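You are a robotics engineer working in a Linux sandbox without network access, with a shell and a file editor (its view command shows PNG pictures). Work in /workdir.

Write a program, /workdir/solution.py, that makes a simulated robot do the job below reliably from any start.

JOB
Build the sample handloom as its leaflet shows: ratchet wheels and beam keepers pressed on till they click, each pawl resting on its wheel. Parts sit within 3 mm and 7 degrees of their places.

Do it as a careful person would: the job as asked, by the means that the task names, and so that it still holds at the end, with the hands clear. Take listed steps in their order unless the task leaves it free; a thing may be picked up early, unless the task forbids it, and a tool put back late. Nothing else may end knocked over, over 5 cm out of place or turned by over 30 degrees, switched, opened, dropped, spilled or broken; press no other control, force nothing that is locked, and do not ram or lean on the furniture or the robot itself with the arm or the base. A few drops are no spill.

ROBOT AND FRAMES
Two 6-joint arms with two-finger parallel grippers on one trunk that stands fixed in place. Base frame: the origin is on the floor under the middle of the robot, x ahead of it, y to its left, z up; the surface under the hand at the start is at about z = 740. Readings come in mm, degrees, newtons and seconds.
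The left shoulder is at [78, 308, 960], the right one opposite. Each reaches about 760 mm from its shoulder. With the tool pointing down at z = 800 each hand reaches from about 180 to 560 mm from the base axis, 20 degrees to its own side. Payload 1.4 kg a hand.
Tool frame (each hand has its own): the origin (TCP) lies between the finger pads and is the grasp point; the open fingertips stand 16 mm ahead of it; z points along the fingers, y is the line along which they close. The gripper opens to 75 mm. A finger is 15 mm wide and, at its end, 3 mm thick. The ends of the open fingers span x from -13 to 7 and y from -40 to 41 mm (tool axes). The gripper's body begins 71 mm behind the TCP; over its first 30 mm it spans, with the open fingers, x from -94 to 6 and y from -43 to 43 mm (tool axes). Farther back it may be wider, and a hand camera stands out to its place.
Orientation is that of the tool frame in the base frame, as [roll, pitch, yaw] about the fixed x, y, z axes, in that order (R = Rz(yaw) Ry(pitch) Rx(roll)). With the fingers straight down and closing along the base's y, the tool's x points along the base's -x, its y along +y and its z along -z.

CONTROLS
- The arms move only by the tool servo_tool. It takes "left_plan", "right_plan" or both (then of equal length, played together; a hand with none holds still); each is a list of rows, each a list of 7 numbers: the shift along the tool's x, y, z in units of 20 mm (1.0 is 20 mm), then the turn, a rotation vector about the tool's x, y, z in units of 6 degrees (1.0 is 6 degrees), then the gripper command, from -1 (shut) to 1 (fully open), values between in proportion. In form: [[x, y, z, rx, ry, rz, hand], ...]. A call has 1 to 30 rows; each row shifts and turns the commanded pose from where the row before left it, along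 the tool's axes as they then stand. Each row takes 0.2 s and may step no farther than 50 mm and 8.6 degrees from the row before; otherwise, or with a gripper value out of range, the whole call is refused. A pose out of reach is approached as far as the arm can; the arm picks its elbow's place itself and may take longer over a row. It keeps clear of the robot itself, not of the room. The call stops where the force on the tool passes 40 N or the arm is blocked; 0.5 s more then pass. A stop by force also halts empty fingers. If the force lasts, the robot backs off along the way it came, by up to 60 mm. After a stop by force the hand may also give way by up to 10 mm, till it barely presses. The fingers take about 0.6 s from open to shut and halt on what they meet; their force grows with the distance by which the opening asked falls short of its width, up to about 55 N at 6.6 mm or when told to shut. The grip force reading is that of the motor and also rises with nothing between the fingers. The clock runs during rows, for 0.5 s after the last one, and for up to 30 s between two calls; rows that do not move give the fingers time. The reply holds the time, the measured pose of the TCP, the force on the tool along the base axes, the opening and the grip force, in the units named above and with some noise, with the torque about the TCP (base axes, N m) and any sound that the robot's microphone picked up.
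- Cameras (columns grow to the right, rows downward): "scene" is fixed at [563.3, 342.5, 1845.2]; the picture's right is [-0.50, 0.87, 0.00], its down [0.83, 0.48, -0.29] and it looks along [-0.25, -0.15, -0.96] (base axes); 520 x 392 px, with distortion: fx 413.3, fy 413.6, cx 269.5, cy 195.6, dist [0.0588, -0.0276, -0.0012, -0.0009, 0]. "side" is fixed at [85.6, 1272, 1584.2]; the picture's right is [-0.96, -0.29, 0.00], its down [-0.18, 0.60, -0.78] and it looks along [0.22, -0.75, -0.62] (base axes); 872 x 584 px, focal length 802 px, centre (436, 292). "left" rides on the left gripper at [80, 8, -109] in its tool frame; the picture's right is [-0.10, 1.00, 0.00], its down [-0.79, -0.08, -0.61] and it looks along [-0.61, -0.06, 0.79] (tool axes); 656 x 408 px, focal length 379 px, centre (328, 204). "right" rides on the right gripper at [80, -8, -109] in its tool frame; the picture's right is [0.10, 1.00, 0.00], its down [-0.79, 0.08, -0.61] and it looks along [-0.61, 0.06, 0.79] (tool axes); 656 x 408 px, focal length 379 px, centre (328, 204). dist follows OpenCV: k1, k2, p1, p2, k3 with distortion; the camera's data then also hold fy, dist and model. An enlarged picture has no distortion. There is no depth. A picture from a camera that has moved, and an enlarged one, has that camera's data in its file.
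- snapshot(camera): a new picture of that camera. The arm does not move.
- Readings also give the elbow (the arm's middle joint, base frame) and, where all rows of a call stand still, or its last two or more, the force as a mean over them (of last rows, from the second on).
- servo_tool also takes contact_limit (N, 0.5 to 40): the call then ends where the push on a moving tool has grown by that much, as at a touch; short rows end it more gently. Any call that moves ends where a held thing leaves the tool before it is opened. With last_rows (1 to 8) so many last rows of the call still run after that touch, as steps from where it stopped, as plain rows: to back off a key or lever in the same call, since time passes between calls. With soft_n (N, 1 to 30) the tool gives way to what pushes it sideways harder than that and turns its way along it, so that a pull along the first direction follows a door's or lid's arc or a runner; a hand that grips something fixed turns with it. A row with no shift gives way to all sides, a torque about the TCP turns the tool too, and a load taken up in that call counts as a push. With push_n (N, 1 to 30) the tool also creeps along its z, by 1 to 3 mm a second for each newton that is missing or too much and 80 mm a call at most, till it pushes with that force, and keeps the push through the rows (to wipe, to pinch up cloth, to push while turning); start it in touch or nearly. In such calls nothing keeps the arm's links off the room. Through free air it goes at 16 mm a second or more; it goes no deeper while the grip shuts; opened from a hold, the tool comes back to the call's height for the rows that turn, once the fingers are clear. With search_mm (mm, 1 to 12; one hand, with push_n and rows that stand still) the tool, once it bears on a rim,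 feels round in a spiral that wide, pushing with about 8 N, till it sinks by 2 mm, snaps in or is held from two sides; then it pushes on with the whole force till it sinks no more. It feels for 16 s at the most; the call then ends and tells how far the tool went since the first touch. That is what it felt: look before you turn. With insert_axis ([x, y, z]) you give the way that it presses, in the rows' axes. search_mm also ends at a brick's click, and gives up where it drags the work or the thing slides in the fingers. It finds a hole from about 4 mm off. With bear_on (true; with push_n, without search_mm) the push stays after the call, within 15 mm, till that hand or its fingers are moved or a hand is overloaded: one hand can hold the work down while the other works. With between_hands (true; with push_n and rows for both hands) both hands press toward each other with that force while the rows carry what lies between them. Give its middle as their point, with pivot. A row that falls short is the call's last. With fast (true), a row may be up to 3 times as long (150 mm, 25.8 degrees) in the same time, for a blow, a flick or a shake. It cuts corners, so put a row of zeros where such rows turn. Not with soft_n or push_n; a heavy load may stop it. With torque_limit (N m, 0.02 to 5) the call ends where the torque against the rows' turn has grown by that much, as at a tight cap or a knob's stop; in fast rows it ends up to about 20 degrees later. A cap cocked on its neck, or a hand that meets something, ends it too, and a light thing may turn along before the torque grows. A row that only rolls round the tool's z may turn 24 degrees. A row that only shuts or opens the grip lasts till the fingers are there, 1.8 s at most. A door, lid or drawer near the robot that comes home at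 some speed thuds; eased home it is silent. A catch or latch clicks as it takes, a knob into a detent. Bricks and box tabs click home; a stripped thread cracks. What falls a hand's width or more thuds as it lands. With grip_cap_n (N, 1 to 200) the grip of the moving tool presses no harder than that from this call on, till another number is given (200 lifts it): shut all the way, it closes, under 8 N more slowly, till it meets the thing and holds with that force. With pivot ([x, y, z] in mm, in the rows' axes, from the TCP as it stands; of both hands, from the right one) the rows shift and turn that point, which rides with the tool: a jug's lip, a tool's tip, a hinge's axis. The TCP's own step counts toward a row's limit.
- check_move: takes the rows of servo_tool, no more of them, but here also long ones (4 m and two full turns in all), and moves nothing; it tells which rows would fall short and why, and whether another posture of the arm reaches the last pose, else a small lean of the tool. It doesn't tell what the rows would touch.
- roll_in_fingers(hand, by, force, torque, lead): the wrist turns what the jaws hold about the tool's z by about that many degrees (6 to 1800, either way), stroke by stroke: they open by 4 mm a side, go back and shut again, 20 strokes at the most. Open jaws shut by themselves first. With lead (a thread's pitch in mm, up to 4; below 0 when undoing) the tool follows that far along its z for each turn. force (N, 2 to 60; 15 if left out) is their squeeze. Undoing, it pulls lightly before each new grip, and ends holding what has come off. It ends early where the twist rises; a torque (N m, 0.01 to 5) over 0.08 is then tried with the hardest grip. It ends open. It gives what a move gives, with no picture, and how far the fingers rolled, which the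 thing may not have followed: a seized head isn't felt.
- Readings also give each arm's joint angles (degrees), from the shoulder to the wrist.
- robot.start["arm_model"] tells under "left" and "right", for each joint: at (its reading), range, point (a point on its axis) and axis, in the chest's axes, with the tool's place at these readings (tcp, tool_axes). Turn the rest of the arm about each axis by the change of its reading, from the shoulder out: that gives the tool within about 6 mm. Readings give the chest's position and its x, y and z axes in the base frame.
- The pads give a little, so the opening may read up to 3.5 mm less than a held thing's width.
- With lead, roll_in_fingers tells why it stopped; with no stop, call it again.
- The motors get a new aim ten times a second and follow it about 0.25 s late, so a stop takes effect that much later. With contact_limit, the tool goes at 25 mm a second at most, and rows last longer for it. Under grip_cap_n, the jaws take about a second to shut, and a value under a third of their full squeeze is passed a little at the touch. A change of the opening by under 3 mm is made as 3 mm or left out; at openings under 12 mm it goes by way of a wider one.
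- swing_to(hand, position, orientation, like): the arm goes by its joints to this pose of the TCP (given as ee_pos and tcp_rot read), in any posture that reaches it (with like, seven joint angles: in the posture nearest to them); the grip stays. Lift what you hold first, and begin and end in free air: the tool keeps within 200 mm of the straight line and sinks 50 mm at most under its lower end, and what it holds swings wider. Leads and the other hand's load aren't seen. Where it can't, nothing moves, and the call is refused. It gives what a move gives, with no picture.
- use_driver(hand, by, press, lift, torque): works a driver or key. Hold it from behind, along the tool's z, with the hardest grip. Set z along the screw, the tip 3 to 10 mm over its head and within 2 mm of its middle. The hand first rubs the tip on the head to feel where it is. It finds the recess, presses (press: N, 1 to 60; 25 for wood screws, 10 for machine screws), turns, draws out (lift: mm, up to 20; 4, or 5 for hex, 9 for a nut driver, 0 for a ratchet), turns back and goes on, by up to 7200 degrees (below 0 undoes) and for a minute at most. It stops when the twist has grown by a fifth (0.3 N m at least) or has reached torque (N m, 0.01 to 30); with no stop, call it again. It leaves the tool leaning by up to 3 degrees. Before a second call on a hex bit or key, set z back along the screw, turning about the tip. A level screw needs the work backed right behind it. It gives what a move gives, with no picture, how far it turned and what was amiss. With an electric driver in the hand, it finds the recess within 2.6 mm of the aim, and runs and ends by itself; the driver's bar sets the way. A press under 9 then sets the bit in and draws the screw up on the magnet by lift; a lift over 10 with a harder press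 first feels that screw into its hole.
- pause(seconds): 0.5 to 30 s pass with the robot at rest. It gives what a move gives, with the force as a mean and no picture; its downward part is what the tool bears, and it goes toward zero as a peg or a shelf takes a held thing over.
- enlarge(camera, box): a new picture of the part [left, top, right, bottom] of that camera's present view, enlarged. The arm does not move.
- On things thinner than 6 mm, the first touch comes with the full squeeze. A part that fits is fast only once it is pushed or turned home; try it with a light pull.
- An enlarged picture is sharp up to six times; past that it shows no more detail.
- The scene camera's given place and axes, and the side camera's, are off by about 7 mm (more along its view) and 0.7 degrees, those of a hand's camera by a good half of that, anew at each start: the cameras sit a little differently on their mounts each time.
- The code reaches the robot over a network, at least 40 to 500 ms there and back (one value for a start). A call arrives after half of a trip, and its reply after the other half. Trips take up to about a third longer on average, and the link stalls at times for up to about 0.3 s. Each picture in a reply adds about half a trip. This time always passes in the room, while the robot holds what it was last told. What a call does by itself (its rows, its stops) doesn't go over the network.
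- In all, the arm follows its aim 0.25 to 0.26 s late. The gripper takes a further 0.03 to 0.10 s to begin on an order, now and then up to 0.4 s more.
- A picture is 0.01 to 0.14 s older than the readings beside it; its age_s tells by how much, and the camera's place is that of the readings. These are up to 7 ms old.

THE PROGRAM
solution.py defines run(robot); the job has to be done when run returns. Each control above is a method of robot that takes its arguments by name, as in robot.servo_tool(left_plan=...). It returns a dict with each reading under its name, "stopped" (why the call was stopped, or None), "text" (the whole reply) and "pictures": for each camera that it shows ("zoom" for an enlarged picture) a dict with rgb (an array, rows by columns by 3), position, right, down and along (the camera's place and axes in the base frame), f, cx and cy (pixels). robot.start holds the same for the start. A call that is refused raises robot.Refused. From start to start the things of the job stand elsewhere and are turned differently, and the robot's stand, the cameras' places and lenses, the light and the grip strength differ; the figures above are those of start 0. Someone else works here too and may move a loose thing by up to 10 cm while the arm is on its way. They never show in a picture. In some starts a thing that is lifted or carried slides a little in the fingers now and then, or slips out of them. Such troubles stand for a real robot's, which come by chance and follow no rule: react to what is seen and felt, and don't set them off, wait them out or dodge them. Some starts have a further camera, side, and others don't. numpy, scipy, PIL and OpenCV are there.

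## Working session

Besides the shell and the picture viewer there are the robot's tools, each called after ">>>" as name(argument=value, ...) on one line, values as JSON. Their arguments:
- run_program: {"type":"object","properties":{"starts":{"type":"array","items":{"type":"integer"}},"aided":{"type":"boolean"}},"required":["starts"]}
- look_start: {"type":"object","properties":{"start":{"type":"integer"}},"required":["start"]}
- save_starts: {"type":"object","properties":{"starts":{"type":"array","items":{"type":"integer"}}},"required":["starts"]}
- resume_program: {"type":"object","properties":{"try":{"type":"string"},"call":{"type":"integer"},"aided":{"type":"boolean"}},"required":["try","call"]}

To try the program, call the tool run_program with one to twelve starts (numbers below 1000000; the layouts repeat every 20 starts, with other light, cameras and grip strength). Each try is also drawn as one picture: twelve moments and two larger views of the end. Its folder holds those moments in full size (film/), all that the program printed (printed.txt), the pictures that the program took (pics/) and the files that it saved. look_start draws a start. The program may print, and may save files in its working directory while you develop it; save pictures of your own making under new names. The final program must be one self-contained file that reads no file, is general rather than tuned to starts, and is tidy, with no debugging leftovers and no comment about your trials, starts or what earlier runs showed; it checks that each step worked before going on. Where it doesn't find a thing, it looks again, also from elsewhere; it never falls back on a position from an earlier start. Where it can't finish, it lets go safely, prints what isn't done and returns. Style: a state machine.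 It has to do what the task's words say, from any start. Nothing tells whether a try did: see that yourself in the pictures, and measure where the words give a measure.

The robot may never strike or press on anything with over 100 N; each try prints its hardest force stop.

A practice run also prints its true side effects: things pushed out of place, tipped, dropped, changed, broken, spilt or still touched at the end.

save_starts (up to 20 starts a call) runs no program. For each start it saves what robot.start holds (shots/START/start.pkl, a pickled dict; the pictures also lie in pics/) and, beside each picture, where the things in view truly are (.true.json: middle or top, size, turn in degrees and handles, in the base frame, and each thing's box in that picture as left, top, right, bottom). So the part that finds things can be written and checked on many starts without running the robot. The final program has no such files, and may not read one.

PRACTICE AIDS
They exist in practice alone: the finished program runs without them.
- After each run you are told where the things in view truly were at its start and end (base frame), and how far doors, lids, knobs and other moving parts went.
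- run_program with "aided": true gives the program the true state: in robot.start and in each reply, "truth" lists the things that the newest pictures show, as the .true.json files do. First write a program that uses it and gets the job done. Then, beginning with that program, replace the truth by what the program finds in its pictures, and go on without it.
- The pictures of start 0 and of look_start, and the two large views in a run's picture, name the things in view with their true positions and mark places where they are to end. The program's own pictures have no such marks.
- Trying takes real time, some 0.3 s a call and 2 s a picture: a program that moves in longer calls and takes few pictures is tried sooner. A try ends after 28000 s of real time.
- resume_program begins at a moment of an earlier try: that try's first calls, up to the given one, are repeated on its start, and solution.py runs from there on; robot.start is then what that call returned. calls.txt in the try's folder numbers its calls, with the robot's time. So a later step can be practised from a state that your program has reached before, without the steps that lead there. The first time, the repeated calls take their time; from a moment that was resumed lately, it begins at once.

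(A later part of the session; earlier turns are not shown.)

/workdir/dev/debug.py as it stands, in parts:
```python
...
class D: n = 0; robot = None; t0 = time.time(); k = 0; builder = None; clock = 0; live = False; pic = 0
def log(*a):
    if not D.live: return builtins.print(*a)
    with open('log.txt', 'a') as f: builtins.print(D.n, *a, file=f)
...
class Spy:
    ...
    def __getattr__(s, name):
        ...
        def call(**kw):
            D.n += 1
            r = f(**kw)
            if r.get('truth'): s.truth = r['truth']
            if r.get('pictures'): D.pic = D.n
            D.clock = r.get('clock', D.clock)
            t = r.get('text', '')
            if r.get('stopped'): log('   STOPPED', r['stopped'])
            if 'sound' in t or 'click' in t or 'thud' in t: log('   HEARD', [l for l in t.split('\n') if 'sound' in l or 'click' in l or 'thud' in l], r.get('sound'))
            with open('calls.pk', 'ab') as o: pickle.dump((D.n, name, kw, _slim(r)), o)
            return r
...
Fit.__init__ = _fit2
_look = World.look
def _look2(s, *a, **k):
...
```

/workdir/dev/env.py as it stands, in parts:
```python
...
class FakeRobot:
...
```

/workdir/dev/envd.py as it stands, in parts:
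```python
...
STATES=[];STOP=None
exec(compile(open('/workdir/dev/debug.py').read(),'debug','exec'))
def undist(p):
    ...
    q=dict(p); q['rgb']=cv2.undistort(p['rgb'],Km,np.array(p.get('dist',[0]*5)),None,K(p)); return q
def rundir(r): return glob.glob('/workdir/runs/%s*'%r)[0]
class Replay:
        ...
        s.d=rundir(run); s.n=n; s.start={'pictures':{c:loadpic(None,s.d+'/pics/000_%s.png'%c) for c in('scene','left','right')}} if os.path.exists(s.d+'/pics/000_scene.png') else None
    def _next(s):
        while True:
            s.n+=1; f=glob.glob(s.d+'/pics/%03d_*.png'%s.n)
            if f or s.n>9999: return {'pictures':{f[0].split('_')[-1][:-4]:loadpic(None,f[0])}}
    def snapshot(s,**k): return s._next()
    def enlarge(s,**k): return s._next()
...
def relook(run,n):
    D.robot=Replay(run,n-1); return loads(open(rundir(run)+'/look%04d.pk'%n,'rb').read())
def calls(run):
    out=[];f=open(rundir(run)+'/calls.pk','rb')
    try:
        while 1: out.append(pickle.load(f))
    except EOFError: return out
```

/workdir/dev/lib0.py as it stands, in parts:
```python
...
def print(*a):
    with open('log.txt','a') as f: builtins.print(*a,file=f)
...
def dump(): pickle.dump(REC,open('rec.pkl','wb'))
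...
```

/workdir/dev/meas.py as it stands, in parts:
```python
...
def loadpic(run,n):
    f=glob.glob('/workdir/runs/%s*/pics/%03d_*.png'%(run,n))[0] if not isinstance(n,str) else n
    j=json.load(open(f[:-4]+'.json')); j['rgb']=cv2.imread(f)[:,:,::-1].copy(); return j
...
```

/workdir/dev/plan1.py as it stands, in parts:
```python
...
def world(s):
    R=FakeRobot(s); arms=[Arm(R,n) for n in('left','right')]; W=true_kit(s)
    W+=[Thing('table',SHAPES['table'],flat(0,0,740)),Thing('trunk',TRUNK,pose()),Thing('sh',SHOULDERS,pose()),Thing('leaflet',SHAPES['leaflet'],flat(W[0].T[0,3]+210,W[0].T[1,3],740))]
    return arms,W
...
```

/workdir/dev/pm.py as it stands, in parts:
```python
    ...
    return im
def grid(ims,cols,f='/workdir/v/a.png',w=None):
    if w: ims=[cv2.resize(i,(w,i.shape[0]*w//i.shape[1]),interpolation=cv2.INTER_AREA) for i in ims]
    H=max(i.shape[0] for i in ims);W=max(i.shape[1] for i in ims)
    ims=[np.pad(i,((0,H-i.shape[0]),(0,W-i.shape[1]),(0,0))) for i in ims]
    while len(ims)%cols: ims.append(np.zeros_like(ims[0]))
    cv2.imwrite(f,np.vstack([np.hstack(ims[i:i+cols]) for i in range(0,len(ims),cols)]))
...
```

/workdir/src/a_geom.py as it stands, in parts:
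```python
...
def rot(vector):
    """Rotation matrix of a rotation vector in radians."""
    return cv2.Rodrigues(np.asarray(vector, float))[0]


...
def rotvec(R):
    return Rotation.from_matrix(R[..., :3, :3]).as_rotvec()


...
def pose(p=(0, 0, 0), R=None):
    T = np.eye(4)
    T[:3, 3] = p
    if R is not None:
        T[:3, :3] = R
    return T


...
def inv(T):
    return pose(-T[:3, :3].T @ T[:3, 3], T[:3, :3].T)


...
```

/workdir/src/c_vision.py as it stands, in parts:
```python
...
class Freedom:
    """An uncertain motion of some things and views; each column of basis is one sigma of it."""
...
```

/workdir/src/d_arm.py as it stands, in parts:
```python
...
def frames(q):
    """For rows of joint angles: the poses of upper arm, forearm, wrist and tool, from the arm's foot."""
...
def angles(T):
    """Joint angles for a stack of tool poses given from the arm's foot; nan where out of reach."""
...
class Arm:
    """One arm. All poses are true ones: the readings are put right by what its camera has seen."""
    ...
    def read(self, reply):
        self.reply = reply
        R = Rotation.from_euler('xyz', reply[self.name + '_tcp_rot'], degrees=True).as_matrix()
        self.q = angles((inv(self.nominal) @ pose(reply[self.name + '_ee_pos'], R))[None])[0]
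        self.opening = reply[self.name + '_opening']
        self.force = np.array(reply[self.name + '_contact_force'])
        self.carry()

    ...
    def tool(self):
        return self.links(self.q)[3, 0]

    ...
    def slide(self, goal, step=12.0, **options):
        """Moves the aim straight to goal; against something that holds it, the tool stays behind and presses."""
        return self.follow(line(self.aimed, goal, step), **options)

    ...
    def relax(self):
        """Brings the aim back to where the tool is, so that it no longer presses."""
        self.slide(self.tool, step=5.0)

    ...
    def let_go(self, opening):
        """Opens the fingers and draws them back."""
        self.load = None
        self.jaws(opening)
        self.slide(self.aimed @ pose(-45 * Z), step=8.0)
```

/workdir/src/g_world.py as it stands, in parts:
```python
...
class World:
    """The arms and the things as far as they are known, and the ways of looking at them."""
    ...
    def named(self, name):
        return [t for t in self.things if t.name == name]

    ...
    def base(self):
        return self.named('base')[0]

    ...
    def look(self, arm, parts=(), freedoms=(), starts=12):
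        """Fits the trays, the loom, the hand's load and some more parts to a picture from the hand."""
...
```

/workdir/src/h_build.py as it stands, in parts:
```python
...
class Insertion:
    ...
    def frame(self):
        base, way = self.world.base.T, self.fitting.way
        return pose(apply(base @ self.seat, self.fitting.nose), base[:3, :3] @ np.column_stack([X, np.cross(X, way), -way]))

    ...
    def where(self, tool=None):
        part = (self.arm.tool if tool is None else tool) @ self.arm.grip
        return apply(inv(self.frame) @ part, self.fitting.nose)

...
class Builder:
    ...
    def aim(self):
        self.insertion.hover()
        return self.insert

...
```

```bash
cd /workdir && cat > dev/lg.sh <<'E'
#!/bin/bash
# lg.sh RUN FROMCALL [TOCALL] [width]
d=$(ls -d /workdir/runs/$1* | head -1); awk -v a=${2:-0} -v b=${3:-99999} '($1+0>=a && $1+0<=b) || $1!~/^[0-9]+$/' $d/log.txt | cut -c1-${4:-200}
E
chmod +x dev/lg.sh; cat > dev/fv.py <<'E'
# fv.py RUN COLS WIDTH callnumbers... : fit overlays, hand pictures turned upright
import sys,glob,cv2,numpy as np,os
d=glob.glob('/workdir/runs/%s*'%sys.argv[1])[0]; cols,w=int(sys.argv[2]),int(sys.argv[3]); ims=[]
for n in sys.argv[4:]:
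    f=sorted(glob.glob(d+'/f*_%s.jpg'%n))[-1]; im=cv2.imread(f)
    if im.shape[1]==656: im=im[::-1,::-1]
    im=cv2.resize(im,(w,w*im.shape[0]//im.shape[1]),interpolation=cv2.INTER_AREA if w<im.shape[1] else cv2.INTER_CUBIC); cv2.putText(im,n,(3,16),0,.6,(0,255,255),2); ims.append(im)
H=max(i.shape[0] for i in ims); ims=[np.pad(i,((0,H-i.shape[0]),(0,0),(0,0))) for i in ims]
while len(ims)%cols: ims.append(np.zeros_like(ims[0]))
cv2.imwrite('/workdir/v/a.png',np.vstack([np.hstack(ims[i:i+cols]) for i in range(0,len(ims),cols)]))
E
dev/lg.sh 010 30; tail -32 runs/010_start10/calls.txt | cut -c1-150 | head -5; python3 dev/fv.py 010 3 600 $(dev/lg.sh 010 33 | grep " fit " | awk '{print $1}' | tail -5)
```

```text
30 == lay_out  clock 74 real 59
30 == choose  clock 74 real 59
30 == plan plain side clock 74 real 59
30 == spot plain side clock 74 real 59
33    fit 38 sc 56 cam [-1.1  3.2  0.5] 0.2 | plain side 0.89/151 [ 1.3  2.  -0.1] 0.4 | base 0.00/0 [ 0. -0.  0.] 0.0 | frame tray 0.46/114  0.1s
38    fit 39 sc 80 cam [ 0.3 -0.5 -1. ] 0.2 | plain side 0.92/153 [-1.2  0.5 -0.2] 0.2 | base 0.00/0 [ 0. -0.  0.] 0.0 | frame tray 0.50/155  0.1s
38 == grasp plain side clock 85 real 69
48 == weigh plain side clock 98 real 81
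49    fit 40 sc 71 cam [-1.1  0.8 -0.8] 0.1 | base 0.00/0 [ 0. -0.  0.] 0.0 | frame tray 0.50/131 [ 0.7 -0.6  0. ] 0.1 | plain side 0.90/158 [ 1.3  0.5 -0. ] 0.4 0.1s
49 == plan plain side clock 98 real 82
49 == carry plain side clock 98 real 82
51    fit 41 sc 123 cam [ 0.   0.3 -0.1] 0.6 | fittings tray 0.90/109 [0.  1.2 0. ] 0.4 | base 0.97/155 [-0.3 -2.2  0. ] 0.0 | plain side 0.90/158 [ 1.4  1.4 -1.1] 1.4 0.2s
51 == aim plain side clock 105 real 92
56    fit 42 sc 127 cam [-0.3 -0.8  0.6] 0.1 | fittings tray 0.91/110 [0.4 0.3 0. ] 0.1 | base 0.92/159 [-0.2  0.2  0. ] 0.1 | plain side 0.94/157 [-1.5 -0.6  0.4] 1.1 0.1s
58    fit 43 sc 129 cam [-0.  -0.2 -0.6] 0.1 | fittings tray 0.91/102 [0.1 0.2 0. ] 0.1 | base 0.87/159 [-0.   0.1  0. ] 0.0 | plain side 0.94/157 [-0.4 -0.3 -0.4] 0.2 0.1s
60 == insert plain side clock 115 real 105
60 END clock 115 real 105
29 67.0 s snapshot
30 73.8 s servo_tool
31 75.3 s servo_tool
32 79.0 s servo_tool
33 79.3 s snapshot
```

View /workdir/v/a.png

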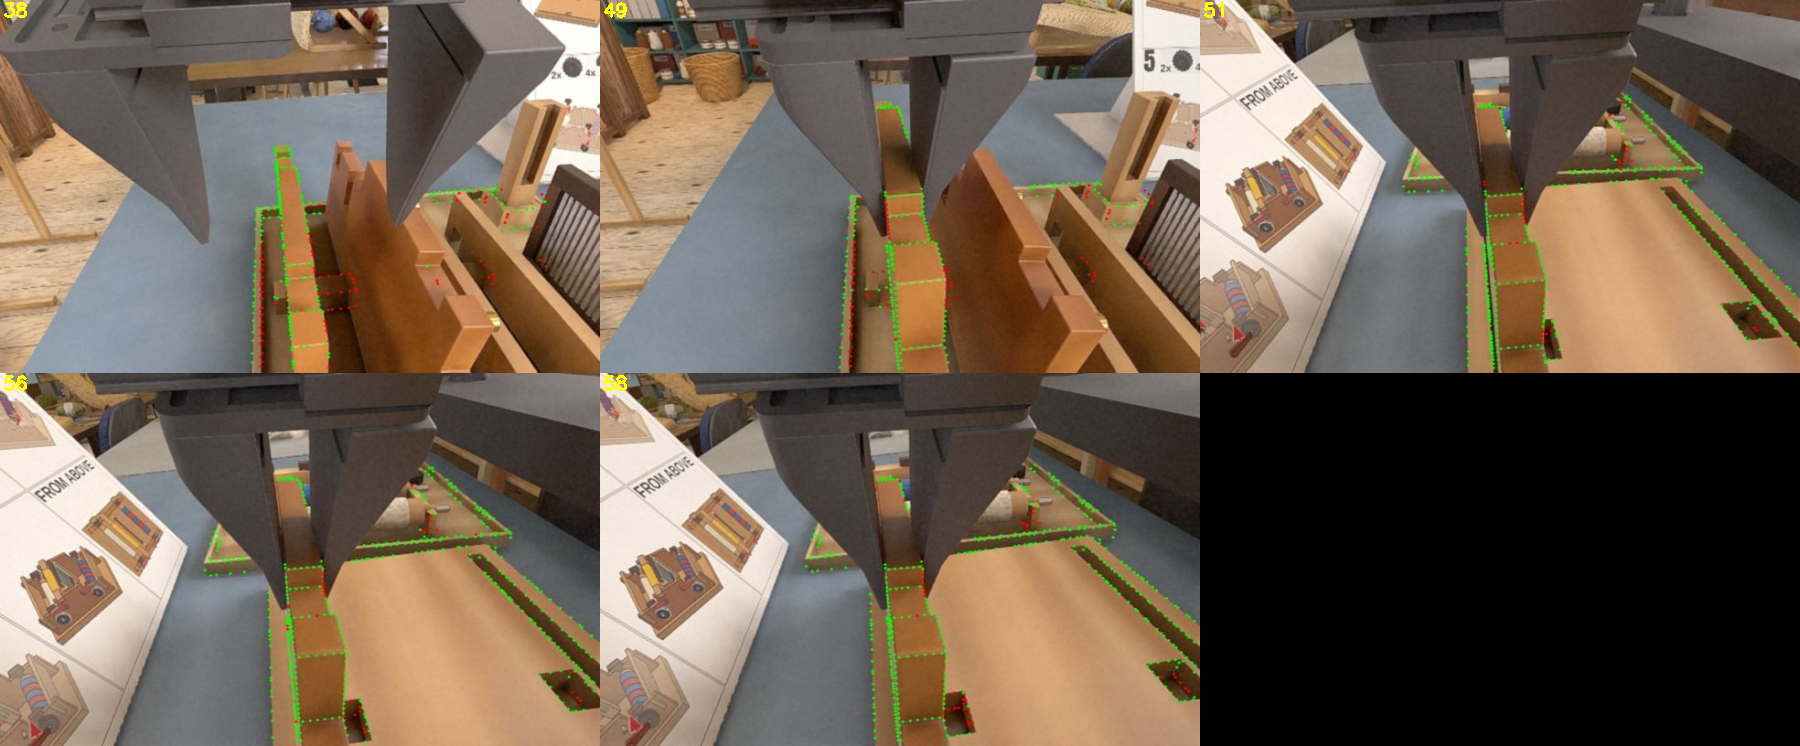

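```bash
cd /workdir && cat > dev/t.py <<'E'
exec(open('dev/envd.py').read())
for n in(33,38,49):
    w,a,k=relook('010',n); p=w.named('pinned side')[0]
    w.look(a[0],[p]+list(a[1] if len(a)>1 else []),[Freedom([p],p.T[:3,3],(2,1,.5),(4,.5,.5))]+list(a[2] if len(a)>2 else []),48); print(np.degrees(rotvec(p.T)))
for c in calls('010')[30:]:
    r=c[3]
    if c[1]=='servo_tool': print(c[0],len(c[2]['left_plan']),np.array(r['left_ee_pos']),np.array(r['left_contact_force']),r['left_opening'])
E
python3 dev/t.py | cut -c1-170
cat > dev/x1.py <<'E'
def show(I,tag=''):
    a=I.arm; R=inv(I.frame)@a.tool@a.grip@inv(I.world.base.T@I.seat)@I.frame
    log(tag,'at',I.where(),'tilt',np.degrees(rotvec(R)),'aim',I.where(a.aimed),'F',a.force@I.frame[:3,:3])
def EXPERIMENT(b,name):
    I=b.insertion; a=I.arm; f=I.fitting; show(I,'start %s'%I.signs)
    p=-f.aside*I.signs
    for left in(f.entry+2,f.entry-2,f.entry-6):
        a.slide(I.tool(p,left,1),3); show(I,'down')
    for k in range(1,8):
        a.slide(I.tool(p+I.signs*(0,1.5*k),f.entry-6,1),1.5); show(I,'sweep v')
    p=p+I.signs*(0,6)
    for k in range(1,8):
        a.slide(I.tool(p+I.signs*(1.5*k,0),f.entry-8,1),1.5); show(I,'sweep u')
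    for s in(.5,0):
        a.slide(I.tool(I.signs*3*s,f.entry-10,s),1.5); show(I,'straight')
    for left in(0,-4,-8):
        a.slide(I.tool((0,0),left,0),2); show(I,'home')
    b.world.look(a); show(I,'seen')
    a.relax(); show(I,'relaxed')
    a.let_go(26)
E
python3 dev/mk.py resume=010:60 exp=dev/x1.py
```

```text
resume 010_start10 state0060_insert.pk
1678 linesTraceback (most recent call last):
  File "/workdir/dev/t.py", line 4, in <module>
    w.look(a[0],[p]+list(a[1] if len(a)>1 else []),[Freedom([p],p.T[:3,3],(2,1,.5),(4,.5,.5))]+list(a[2] if len(a)>2 else []),48); print(np.degrees(rotvec(p.T)))
    ~~~~~~^^^^^^^^^^^^^^^^^^^^^^^^^^^^^^^^^^^^^^^^^^^^^^^^^^^^^^^^^^^^^^^^^^^^^^^^^^^^^^^^^^^^^^^^^^^^^^^^^^^^^^^^^^^^^^^^^^^^^^^
  File "debug", line 63, in _look2
  File "/workdir/src/g_world.py", line 148, in look
    view = View(self.robot.snapshot(camera=arm.name)['pictures'][arm.name], arm.tool @ arm.mount)
                ~~~~~~~~~~~~~~~~~~~~~~~~~~~~~~~~~~~~~~~~~~~~~~~~^^^^^^^^^^
KeyError: 'left'
```

>>> resume_program(try="010_start10", call=60)

```text
start 10: the program ran to its end; ended at 150 s after 26 calls; force stops 0; side effects: none; picture: runs/011_start10/film.png
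truly, at the start (base frame, mm): loom base middle [343.0, 262.0, 751.0], turned -90.0 degrees; pinned loom side middle [368.0, 643.0, 801.0], turned 0.0 degrees; cross rail middle [368.0, 595.0, 771.0], turned 0.0 degrees; cloth beam middle [353.0, 31.0, 772.0], turned -93.0 degrees; pawl middle [374.0, -133.0, 751.0], turned -3.0 degrees; heddle post middle [245.0, 488.0, 804.0], turned -90.0 degrees; plain loom side middle [368.0, 697.0, 801.0], turned 0.0 degrees; cross rail middle [368.0, 553.0, 771.0], turned 0.0 degrees; warp beam middle [349.0, -33.0, 772.0], turned -93.0 degrees; pawl middle [452.0, -137.0, 751.0], turned -3.0 degrees; heddle post middle [489.0, 487.0, 804.0], turned -90.0 degrees; heddle middle [367.0, 511.0, 794.0], turned 0.0 degrees; sample shuttle middle [346.0, -81.0, 755.0], turned -93.0 degrees; beam keeper middle [236.0, -173.0, 764.0], turned -3.0 degrees; beam keeper middle [306.0, -177.0, 764.0], turned -3.0 degrees; beam keeper middle [375.0, -181.0, 764.0], turned -3.0 degrees
truly, at the end (base frame, mm): loom base middle [343.0, 262.0, 751.0], turned -90.0 degrees; pinned loom side middle [368.0, 638.0, 800.0], turned 0.0 degrees; cross rail middle [368.0, 595.0, 771.0], turned 0.0 degrees; cloth beam middle [353.0, 31.0, 772.0], turned -93.0 degrees; pawl middle [374.0, -133.0, 751.0], turned -3.0 degrees; heddle post middle [245.0, 488.0, 804.0], turned -90.0 degrees; plain loom side middle [379.0, 262.0, 768.0], turned -90.0 degrees; cross rail middle [368.0, 553.0, 771.0], turned 0.0 degrees; warp beam middle [349.0, -33.0, 772.0], turned -93.0 degrees; pawl middle [452.0, -137.0, 751.0], turned -3.0 degrees; heddle post middle [489.0, 487.0, 804.0], turned -90.0 degrees; heddle middle [367.0, 511.0, 794.0], turned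 0.0 degrees; sample shuttle middle [346.0, -81.0, 755.0], turned -93.0 degrees; beam keeper middle [236.0, -173.0, 764.0], turned -3.0 degrees; beam keeper middle [306.0, -177.0, 764.0], turned -3.0 degrees; beam keeper middle [375.0, -181.0, 764.0], turned -3.0 degrees
```

```bash
cd /workdir && dev/lg.sh 011; ls runs/011_start10 runs/011_start10/pics; ls runs/010_start10/pics | grep png | tail -12 | tr '\n' ' '; tail -3 runs/011_start10/calls.txt;  head -3 runs/011_start10/calls.txt
```

```text
60 start [-1 -1] at [ 3.3  2.1 21. ] tilt [ 4.  -0.8 -0.1] aim [ 3.   2.5 21. ] F [-1.3  1.4 -3.3]
61 down at [ 2.7  3.8 19.1] tilt [ 4.3 -0.9  0.1] aim [ 3.   2.5 16. ] F [-0.4  1.2 -1.5]
62 down at [ 2.9  4.1 15.5] tilt [ 4.6 -0.8 -0. ] aim [ 3.   2.5 12. ] F [-1.1 -0.6 -1.2]
63 down at [ 2.6  4.3 15. ] tilt [ 4.6 -0.8  0.2] aim [3.  2.5 8. ] F [ 0.  -1.2  1.4]
64 sweep v at [ 2.4  4.4 14.8] tilt [ 4.7 -0.7  0.2] aim [3. 1. 8.] F [1.  2.2 2.5]
65 sweep v at [ 2.6  4.4 14.7] tilt [ 4.9 -0.6  0.1] aim [ 3.  -0.5  8. ] F [0.1 1.4 0.9]
66 sweep v at [ 2.5  4.6 14.6] tilt [ 5.1 -0.6  0.1] aim [ 3. -2.  8.] F [1.1 1.8 2. ]
67 sweep v at [ 2.5  4.4 14.5] tilt [ 5.3 -0.5  0.1] aim [ 3.  -3.5  8. ] F [0.3 1.9 1.6]
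68 sweep v at [ 2.   3.5 14.5] tilt [ 5.5 -0.6 -0.2] aim [ 3. -5.  8.] F [0.8 1.6 0.6]
69 sweep v at [ 1.9  2.8 14.3] tilt [ 5.8 -0.5 -0.3] aim [ 3.  -6.5  8. ] F [1.  2.1 1.3]
70 sweep v at [ 2.1  2.6 14.3] tilt [ 5.8 -0.5 -0.3] aim [ 3. -8.  8.] F [0.6 1.8 1. ]
71 sweep u at [ 1.5  2.6 13.8] tilt [ 5.6 -0.5 -0.2] aim [ 1.5 -3.5  6. ] F [ 1.1 -3.2  0. ]
72 sweep u at [ 1.4  3.  13.6] tilt [ 5.6 -0.5 -0.2] aim [ 0.  -3.5  6. ] F [ 1.8 -2.3 -0.2]
73 sweep u at [-0.2  3.2 13.8] tilt [ 5.6 -0.5 -0.1] aim [-1.5 -3.5  6. ] F [ 2.1 -5.1  0.6]
74 sweep u at [-0.4  3.1 13.9] tilt [ 5.4 -0.6 -0.2] aim [-3.  -3.5  6. ] F [ 1.6 -6.7  1.7]
75 sweep u at [-0.5  3.3 15. ] tilt [ 5.4 -0.8 -0.2] aim [-4.5 -3.5  6. ] F [2.4 0.9 1.8]
76 sweep u at [-0.6  3.  15.1] tilt [ 5.4 -0.9 -0.3] aim [-6.  -3.5  6. ] F [ 2.7 -0.1  1.8]
77 sweep u at [-0.8  2.9 15.7] tilt [ 5.4 -1.3 -0.3] aim [-7.5 -3.5  6. ] F [ 2.5 -1.3  2.2]
78 straight at [ 0.7  3.7 14.8] tilt [ 3.7 -1.  -0. ] aim [-1.5 -1.5  4. ] F [ 1.1 -4.6  1.9]
79 straight at [ 1.3  3.8 13.2] tilt [ 1.2 -0.4  0. ] aim [0. 0. 4.] F [-0.3 -2.6  1.2]
80 home at [ 1.6  4.1 13. ] tilt [ 1.3 -0.4  0. ] aim [ 0.  0. -0.] F [-1.8  0.3  5.3]
81 home at [ 1.4  4.1 12.8] tilt [ 1.3 -0.4  0. ] aim [ 0.  0. -4.] F [-1.1  0.3  5.1]
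82 home at [ 1.5  4.2 12.5] tilt [ 1.3 -0.4  0. ] aim [ 0.  0. -8.] F [-0.8 -0.2  8.9]
83    fit 44 sc 124 cam [0.4 0.7 1.1] 0.1 | fittings tray 0.89/95 [-0.5 -0.2  0. ] 0.1 | base 0.88/156 [ 0.2 -0.3  0. ] 0.0 | plain side 0.94/159 [0.6 0.8 1.1] 0.3 0.1s
83 seen at [ 0.2  4.6 13.6] tilt [ 1.3 -0.2  0.3] aim [-1.3  0.4 -6.9] F [-0.8 -0.2  8.9]
84 relaxed at [-0.8  4.4 16.2] tilt [ 1.3 -0.2  0.4] aim [ 0.2  4.6 13.6] F [ 0.7  1.5 -3.1]
86 END clock 150 real 40
runs/011_start10:
calls.pk
calls.txt
f0044_83.jpg
film
film.png
log.txt
look0083.pk
pics
printed.txt
solution.py

runs/011_start10/pics:
103_left.json
103_left.png
023_left.png 025_left.png 030_right.png 032_right.png 035_right.png 037_right.png 043_left.png 049_left.png 062_left.png 065_left.png 070_left.png 073_left.png 84 145.9 s servo_tool
85 147.6 s servo_tool
86 149.6 s servo_tool
1 1.4 s servo_tool
2 5.0 s servo_tool
3 6.2 s servo_tool
```

```bash
cd /workdir && python3 - <<'E'
p='dev/debug.py'; s=open(p).read()
s=s.replace("if r.get('pictures'): D.pic = D.n","if r.get('pictures'): D.pic = D.n; open('piclist.txt', 'a').write('%d\\n' % D.n)")
s=s.replace('''_look = World.look''','''_play = Arm.play
def _play2(s, qs, **k):
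    ok = _play(s, qs, **k)
    if D.live:
        with open('joints.pk', 'ab') as o: pickle.dump((D.n, s.name, np.array(qs), s.q, s.force, k), o)
    return ok
Arm.play = _play2
_look = World.look''')
open(p,'w').write(s)
p='dev/envd.py'; s=open(p).read()
a=s.index("    def _next(s):"); b=s.index("    def snapshot")
s=s[:a]+'''    def _next(s):
        ns=[int(x) for x in open(s.d+'/piclist.txt')]; fs=sorted([f for f in glob.glob(s.d+'/pics/*.png') if not os.path.basename(f).startswith('000_')],key=lambda f:int(os.path.basename(f).split('_')[0]))
        i=[k for k,n in enumerate(ns) if n>s.n][0]; s.n=ns[i]; f=fs[i]
        return {'pictures':{f.split('_')[-1][:-4]:loadpic(None,f)}}
'''+s[b:]
s+='''def stream(run,name):
    out=[];f=open(rundir(run)+'/'+name,'rb')
    try:
        while 1: out.append(pickle.load(f))
    except EOFError: return out
'''
open(p,'w').write(s)
E
grep -E "snapshot|enlarge" runs/010_start10/calls.txt | cut -d' ' -f1 > runs/010_start10/piclist.txt
python3 dev/t.py | cut -c1-170 | head -8
cat > dev/t.py <<'E'
exec(open('dev/envd.py').read())
np.set_printoptions(precision=2)
R=FakeRobot(10); a=Arm(R,'left'); aim=frames(a.q[None])[3,0]; prev=a.q; pa=a.q
for c in calls('010')+calls('011'):
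    if c[1]=='servo_tool' and 'left_plan' in c[2]:
        for r in c[2]['left_plan']: aim=aim@pose(np.array(r[:3])*20,rot(np.radians(np.array(r[3:6])*6)))
        a.read(c[3]); qa=angles(aim[None])[0]
        if c[0]>30: print(c[0],'%2d'%len(c[2]['left_plan']),'daim',(qa-pa),'dq',a.q-prev,'err',a.q-qa,'F',a.force.round(1))
        prev=a.q; pa=qa
print(a.q)
E
python3 dev/t.py
```

```text
   fit 1 sc 89 cam [-0.8  1.2 -0.1] 0.2 | pinned side 0.65/159 [ 0.8 -6.  -1.2] 6.4 | plain side 0.83/147 [ 1.6 -0.3 -0.5] 0.5 | base 0.00/0 [ 0. -0.  0.] 0.0 | frame tra
[ 6.4 -0.1 -0.3]
   fit 2 sc 108 cam [-1.2  0.6  1.8] 0.5 | pinned side 0.73/156 [ 0.8 -2.5 -1.3] 6.3 | plain side 0.88/152 [-0.8  0.4  0.4] 0.5 | base 0.00/0 [ 0. -0.  0.] 0.0 | frame tr
[ 6.2 -0.6  0.3]
   fit 3 sc 106 cam [-2.5  1.5  2.5] 0.3 | pinned side 0.66/164 [ 1.  -5.5 -1.2] 4.8 | base 0.00/0 [ 0. -0.  0.] 0.0 | frame tray 0.63/134  | plain side 0.91/159 [-0.4  0
[ 4.8 -0.  -0.6]
31 3 [ 37.7 577.8 985.5] [1.4 1.8 0.1] 75.0
32 14 [337.7 714.2 835.7] [-3.7 -7.2 -0.4] 75.0
31  3 daim [-0.  0.  0.  0.  0.  0.] dq [ 0.02  0.   -0.05  0.04 -0.01 -0.02] err [ -0.24  -1.45  14.6  -12.95  -0.28   0.03] F [1.4 1.8 0.1]
32 14 daim [-38.1   59.46 -42.53  -2.   -15.44 -57.2 ] dq [-37.74  63.23 -48.06  -0.85 -14.77 -57.11] err [  0.13   2.32   9.07 -11.8    0.39   0.12] F [-3.7 -7.2 -0.4]
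34  1 daim [-0.28 -0.5   1.02 -0.96 -0.08  0.47] dq [-0.25 -0.19  0.89 -1.78 -0.16  0.3 ] err [  0.15   2.62   8.94 -12.62   0.31  -0.04] F [-2.7 -2.8 -0.5]
35  4 daim [ -0.1    0.67 -11.85  12.03  -0.26   0.  ] dq [-0.43 -2.28 -6.27 10.28 -0.18  0.25] err [ -0.18  -0.33  14.52 -14.36   0.39   0.21] F [-0.5 -0.8 -1.2]
36  2 daim [ 0.23  0.71 -3.87  2.62 -0.11 -0.17] dq [ 0.13  0.02 -3.81  3.3   0.05 -0.07] err [ -0.29  -1.02  14.58 -13.67   0.54   0.31] F [-1.6 -2.1 -1. ]
37  1 daim [ 0.12 -0.54  1.36 -0.98 -0.14 -0.11] dq [ 0.08 -0.25  1.23 -1.1  -0.32 -0.39] err [ -0.32  -0.73  14.45 -13.8    0.36   0.03] F [1.2 2.5 0.8]
39  3 daim [-0. -0.  0. -0.  0.  0.] dq [-0.02 -0.    0.04  0.05 -0.05  0.  ] err [ -0.35  -0.74  14.49 -13.75   0.31   0.04] F [-0.5 -0.8 -0.7]
40  3 daim [-0.73  1.08  3.73 -4.91  0.26  0.65] dq [-0.57  2.29  0.5  -3.4  -0.04  0.64] err [ -0.19   0.47  11.26 -12.25   0.01   0.02] F [-0.2 -0.8 -0.3]
41  1 daim [-0.03 -0.15  0.9  -0.45  0.39  0.19] dq [-0.19  0.3   0.72 -0.56  0.74  0.45] err [ -0.35   0.93  11.07 -12.36   0.36   0.28] F [-1.2 -1.5  0.5]
42  1 daim [ 0.12 -0.13 -0.13  0.2  -0.2  -0.17] dq [ 0.1  -0.03  0.17 -0.06 -0.06 -0.03] err [ -0.36   1.03  11.38 -12.63   0.5    0.43] F [-4.6 -8.5 -2.1]
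43  1 daim [ 0.04 -0.07 -0.34  0.28 -0.16 -0.15] dq [ 0.12 -0.07 -0.    0.12 -0.44 -0.47] err [ -0.28   1.03  11.71 -12.78   0.22   0.11] F [ 2.3  3.3 -0.2]
44  1 daim [-0.06 -0.03 -0.3   0.16  0.2   0.23] dq [ 0.01 -0.11 -0.18  0.43  0.02 -0.06] err [ -0.21   0.96  11.83 -12.51   0.04  -0.18] F [ 0.  -0.8 -0.8]
45  2 daim [-0.59  0.83  2.41 -3.41  0.12  0.6 ] dq [-0.47  0.94  0.6  -2.57  0.08  0.47] err [ -0.08   1.07  10.02 -11.67  -0.    -0.31] F [0.  0.3 1.1]
46  1 daim [-0.16  0.33  0.65 -0.58  0.21  0.37] dq [-0.18  0.45  0.96 -1.1   0.24  0.62] err [ -0.1    1.2   10.32 -12.2    0.02  -0.06] F [-4.8 -5.8 -0.7]
47  3 daim [-0.  0. -0. -0.  0.  0.] dq [ 0.    0.42 -0.67  0.68 -0.04 -0.04] err [ -0.1    1.62   9.66 -11.52  -0.01  -0.1 ] F [-2.5 -1.8  0. ]
48  6 daim [ -0.06   1.82 -13.57  11.73   0.01   0.06] dq [-0.12 -0.56 -6.29  8.78  0.34  0.08] err [ -0.16  -0.76  16.94 -14.47   0.31  -0.09] F [-0.9  1.  -3.3]
50 26 daim [-58.15 -29.56  49.82  -9.08  -4.31 -33.45] dq [-58.04 -25.27  42.    -6.55  -4.07 -33.3 ] err [ -0.05   3.53   9.12 -11.93   0.55   0.07] F [-4.4  0.4 -1.7]
52  1 daim [-0.34 -3.26  6.11 -5.78 -1.09  0.51] dq [-0.11 -2.14  5.59 -5.81 -0.98  0.31] err [  0.17   4.64   8.6  -11.97   0.65  -0.13] F [ 7.8 -0.5 -3.6]
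53  1 daim [-0.15 -0.9   0.16 -0.33 -0.14 -0.2 ] dq [-0.41 -0.83  0.08 -0.06 -0.02 -0.09] err [ -0.09   4.72   8.52 -11.7    0.78  -0.02] F [ 1.5 -0.2 -2.8]
54  1 daim [ 0.17 -0.36  0.27 -0.32 -0.13 -0.12] dq [ 0.07 -0.7   0.8  -0.71 -0.12 -0.12] err [ -0.19   4.38   9.06 -12.09   0.79  -0.02] F [ 8.7  0.1 -1.6]
55  1 daim [ 0.12  0.21 -0.35  0.22 -0.03 -0.03] dq [ 0.18  0.01 -0.19  0.09 -0.21 -0.02] err [ -0.13   4.18   9.22 -12.22   0.61  -0.01] F [-5.7 -0.7 -2.8]
57  1 daim [ 0.16 -0.65  2.17 -2.63  0.    0.05] dq [ 0.06 -0.06  1.55 -2.36  0.09  0.04] err [ -0.23   4.77   8.6  -11.94   0.7   -0.01] F [ 2.1 -0.1 -2.8]
59  1 daim [ 0.03 -0.2   0.18 -0.21  0.05 -0.02] dq [ 0.05 -0.23  0.3  -0.23 -0.12 -0.07] err [ -0.21   4.73   8.73 -11.96   0.53  -0.06] F [ 3.2 -0.2 -2.4]
60  1 daim [ 0.05 -0.02 -0.01 -0.07  0.2   0.  ] dq [-0.03 -0.08  0.05 -0.08  0.3   0.02] err [ -0.29   4.68   8.79 -11.97   0.63  -0.04] F [ 1.4  1.3 -3.3]
61  2 daim [-0.01  0.25  0.85 -1.1   0.    0.01] dq [ 0.2   0.08  0.41 -0.84 -0.12 -0.05] err [ -0.08   4.51   8.35 -11.71   0.51  -0.1 ] F [ 1.2  0.4 -1.5]
62  2 daim [-0.01  0.21  0.66 -0.88  0.    0.01] dq [-0.11  0.1   0.8  -1.19  0.09 -0.01] err [ -0.17   4.39   8.49 -12.01   0.6   -0.12] F [-0.6  1.1 -1.2]
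63  2 daim [-0.01  0.23  0.65 -0.88  0.    0.01] dq [ 0.04  0.06  0.05 -0.17  0.03  0.17] err [ -0.13   4.23   7.88 -11.3    0.62   0.04] F [-1.2  0.   1.4]
64  2 daim [-0.01 -0.31  0.41 -0.1   0.    0.01] dq [-0.05 -0.09  0.18 -0.21  0.11  0.07] err [ -0.17   4.45   7.66 -11.42   0.73   0.1 ] F [ 2.2 -1.   2.5]
65  2 daim [-0.01 -0.31  0.4  -0.1   0.    0.01] dq [-0.1  -0.21  0.31 -0.31  0.1   0.05] err [ -0.25   4.56   7.56 -11.63   0.83   0.14] F [ 1.4 -0.1  0.9]
66  2 daim [-0.01 -0.31  0.4  -0.09  0.    0.01] dq [ 0.02 -0.15  0.26 -0.28 -0.01 -0.05] err [ -0.22   4.73   7.42 -11.82   0.82   0.07] F [ 1.8 -1.1  2. ]
67  2 daim [-0.01 -0.31  0.4  -0.09  0.    0.01] dq [-0.08 -0.24  0.38 -0.34  0.1   0.04] err [ -0.28   4.8    7.4  -12.07   0.92   0.09] F [ 1.9 -0.3  1.6]
68  2 daim [-0.01 -0.31  0.4  -0.09  0.    0.01] dq [ 0.13 -0.33  0.47 -0.2  -0.07 -0.38] err [ -0.14   4.79   7.47 -12.18   0.85  -0.3 ] F [ 1.6 -0.8  0.6]
69  2 daim [-0.01 -0.31  0.4  -0.09  0.    0.01] dq [-0.06 -0.44  0.66 -0.49  0.08 -0.05] err [ -0.19   4.67   7.73 -12.59   0.93  -0.37] F [ 2.1 -1.   1.3]
70  2 daim [-0.01 -0.31  0.39 -0.09  0.    0.01] dq [-0.04 -0.04  0.05 -0.03  0.01  0.04] err [ -0.21   4.94   7.39 -12.53   0.93  -0.35] F [ 1.8 -0.6  1. ]
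71  4 daim [ 0.3   1.07 -0.88 -0.08 -0.03 -0.31] dq [ 0.1   0.25 -0.24  0.21 -0.   -0.07] err [ -0.41   4.12   8.03 -12.24   0.96  -0.1 ] F [-3.2 -1.1  0. ]
72  2 daim [ 0.26  0.01 -0.01  0.1  -0.03 -0.28] dq [ 0.02  0.1  -0.08 -0.01 -0.   -0.02] err [ -0.65   4.2    7.96 -12.35   0.98   0.15] F [-2.3 -1.8 -0.2]
73  2 daim [ 0.26  0.01 -0.02  0.1  -0.03 -0.28] dq [ 0.28  0.02 -0.06  0.1  -0.03 -0.19] err [ -0.62   4.21   7.91 -12.35   0.98   0.24] F [-5.1 -2.1  0.6]
74  2 daim [ 0.26  0.02 -0.02  0.1  -0.03 -0.28] dq [ 0.12  0.19 -0.32  0.38 -0.12 -0.18] err [ -0.76   4.39   7.62 -12.08   0.88   0.33] F [-6.7 -1.6  1.7]
75  2 daim [ 0.26  0.02 -0.02  0.1  -0.03 -0.28] dq [ 0.19 -0.04 -0.19  0.3  -0.23 -0.16] err [ -0.84   4.34   7.44 -11.88   0.68   0.45] F [ 0.9 -2.4  1.8]
76  2 daim [ 0.26  0.02 -0.02  0.1  -0.03 -0.28] dq [ 0.11 -0.02  0.01  0.09 -0.13 -0.2 ] err [ -0.99   4.29   7.47 -11.9    0.57   0.53] F [-0.1 -2.7  1.8]
77  2 daim [ 0.26  0.02 -0.02  0.1  -0.02 -0.28] dq [ 0.29 -0.02 -0.09  0.25 -0.36 -0.36] err [ -0.95   4.25   7.41 -11.75   0.24   0.44] F [-1.3 -2.5  2.2]
78  6 daim [-1.27  2.85 -3.45  2.14  0.44  1.31] dq [-0.44  2.   -2.76  2.19  0.28  0.73] err [ -0.12   3.4    8.09 -11.7    0.09  -0.14] F [-4.6 -1.1  1.9]
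79  4 daim [-0.46  2.74 -3.81  2.93  0.33  0.46] dq [-0.47  2.96 -4.02  3.41  0.52  0.52] err [ -0.13   3.62   7.88 -11.22   0.28  -0.07] F [-2.6  0.3  1.2]
80  2 daim [-0.01  0.23  0.63 -0.86  0.    0.01] dq [-0.05 -0.04  0.12 -0.2   0.01  0.09] err [ -0.17   3.35   7.38 -10.56   0.28   0.01] F [0.3 1.8 5.3]
81  2 daim [-0.01  0.24  0.62 -0.86  0.    0.01] dq [ 0.03  0.02  0.02 -0.03 -0.   -0.03] err [-0.13  3.13  6.79 -9.73  0.28 -0.04] F [0.3 1.1 5.1]
82  2 daim [-0.01  0.25  0.6  -0.86  0.    0.01] dq [-0.02  0.05  0.01 -0.06  0.    0.02] err [-0.13  2.92  6.19 -8.94  0.28 -0.03] F [-0.2  0.8  8.9]
84  5 daim [ 0.05 -1.86 -2.23  2.8  -0.3   0.02] dq [ 0.17 -0.28 -0.24  0.55 -0.01 -0.07] err [ -0.02   4.5    8.17 -11.19   0.58  -0.12] F [ 1.5 -0.7 -3.1]
85  3 daim [ 0. -0.  0.  0.  0.  0.] dq [-0.14 -0.1   0.26 -0.78 -0.09  0.17] err [ -0.16   4.4    8.44 -11.97   0.49   0.05] F [ 1.  -0.7 -1.6]
86  6 daim [ 2.62 -1.41 -7.82 10.22 -0.13 -2.79] dq [ 2.57 -3.66 -5.48  9.51 -0.19 -2.73] err [ -0.2    2.15  10.77 -12.68   0.43   0.11] F [-5.2 -1.6 -2.3]
[ -0.26  18.6  100.12  55.4  -20.05 -91.23]
```

```bash
cd /workdir; ls; wc -l src/*.py dev/*.py
```

```text
dev
pics
runs
shots
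solution.py
src
start0
v
    10 src/0_head.py
   204 src/a_geom.py
   135 src/b_models.py
   264 src/c_vision.py
   205 src/d_arm.py
   110 src/e_plan.py
   277 src/f_loom.py
   159 src/g_world.py
   183 src/h_build.py
    22 dev/arm1.py
    53 dev/arm2.py
    98 dev/debug.py
    75 dev/dims.py
    22 dev/e1.py
    33 dev/e2.py
    16 dev/e3.py
    42 dev/e4.py
    26 dev/e5.py
    14 dev/e6.py
    28 dev/env.py
    31 dev/envd.py
    53 dev/fing.py
    10 dev/fv.py
    18 dev/kin0.py
    76 dev/lib0.py
    17 dev/m.py
    23 dev/meas.py
    19 dev/mk.py
    16 dev/plan1.py
    77 dev/pm.py
    14 dev/surv.py
    10 dev/t.py
    20 dev/x1.py
  2360 total
```

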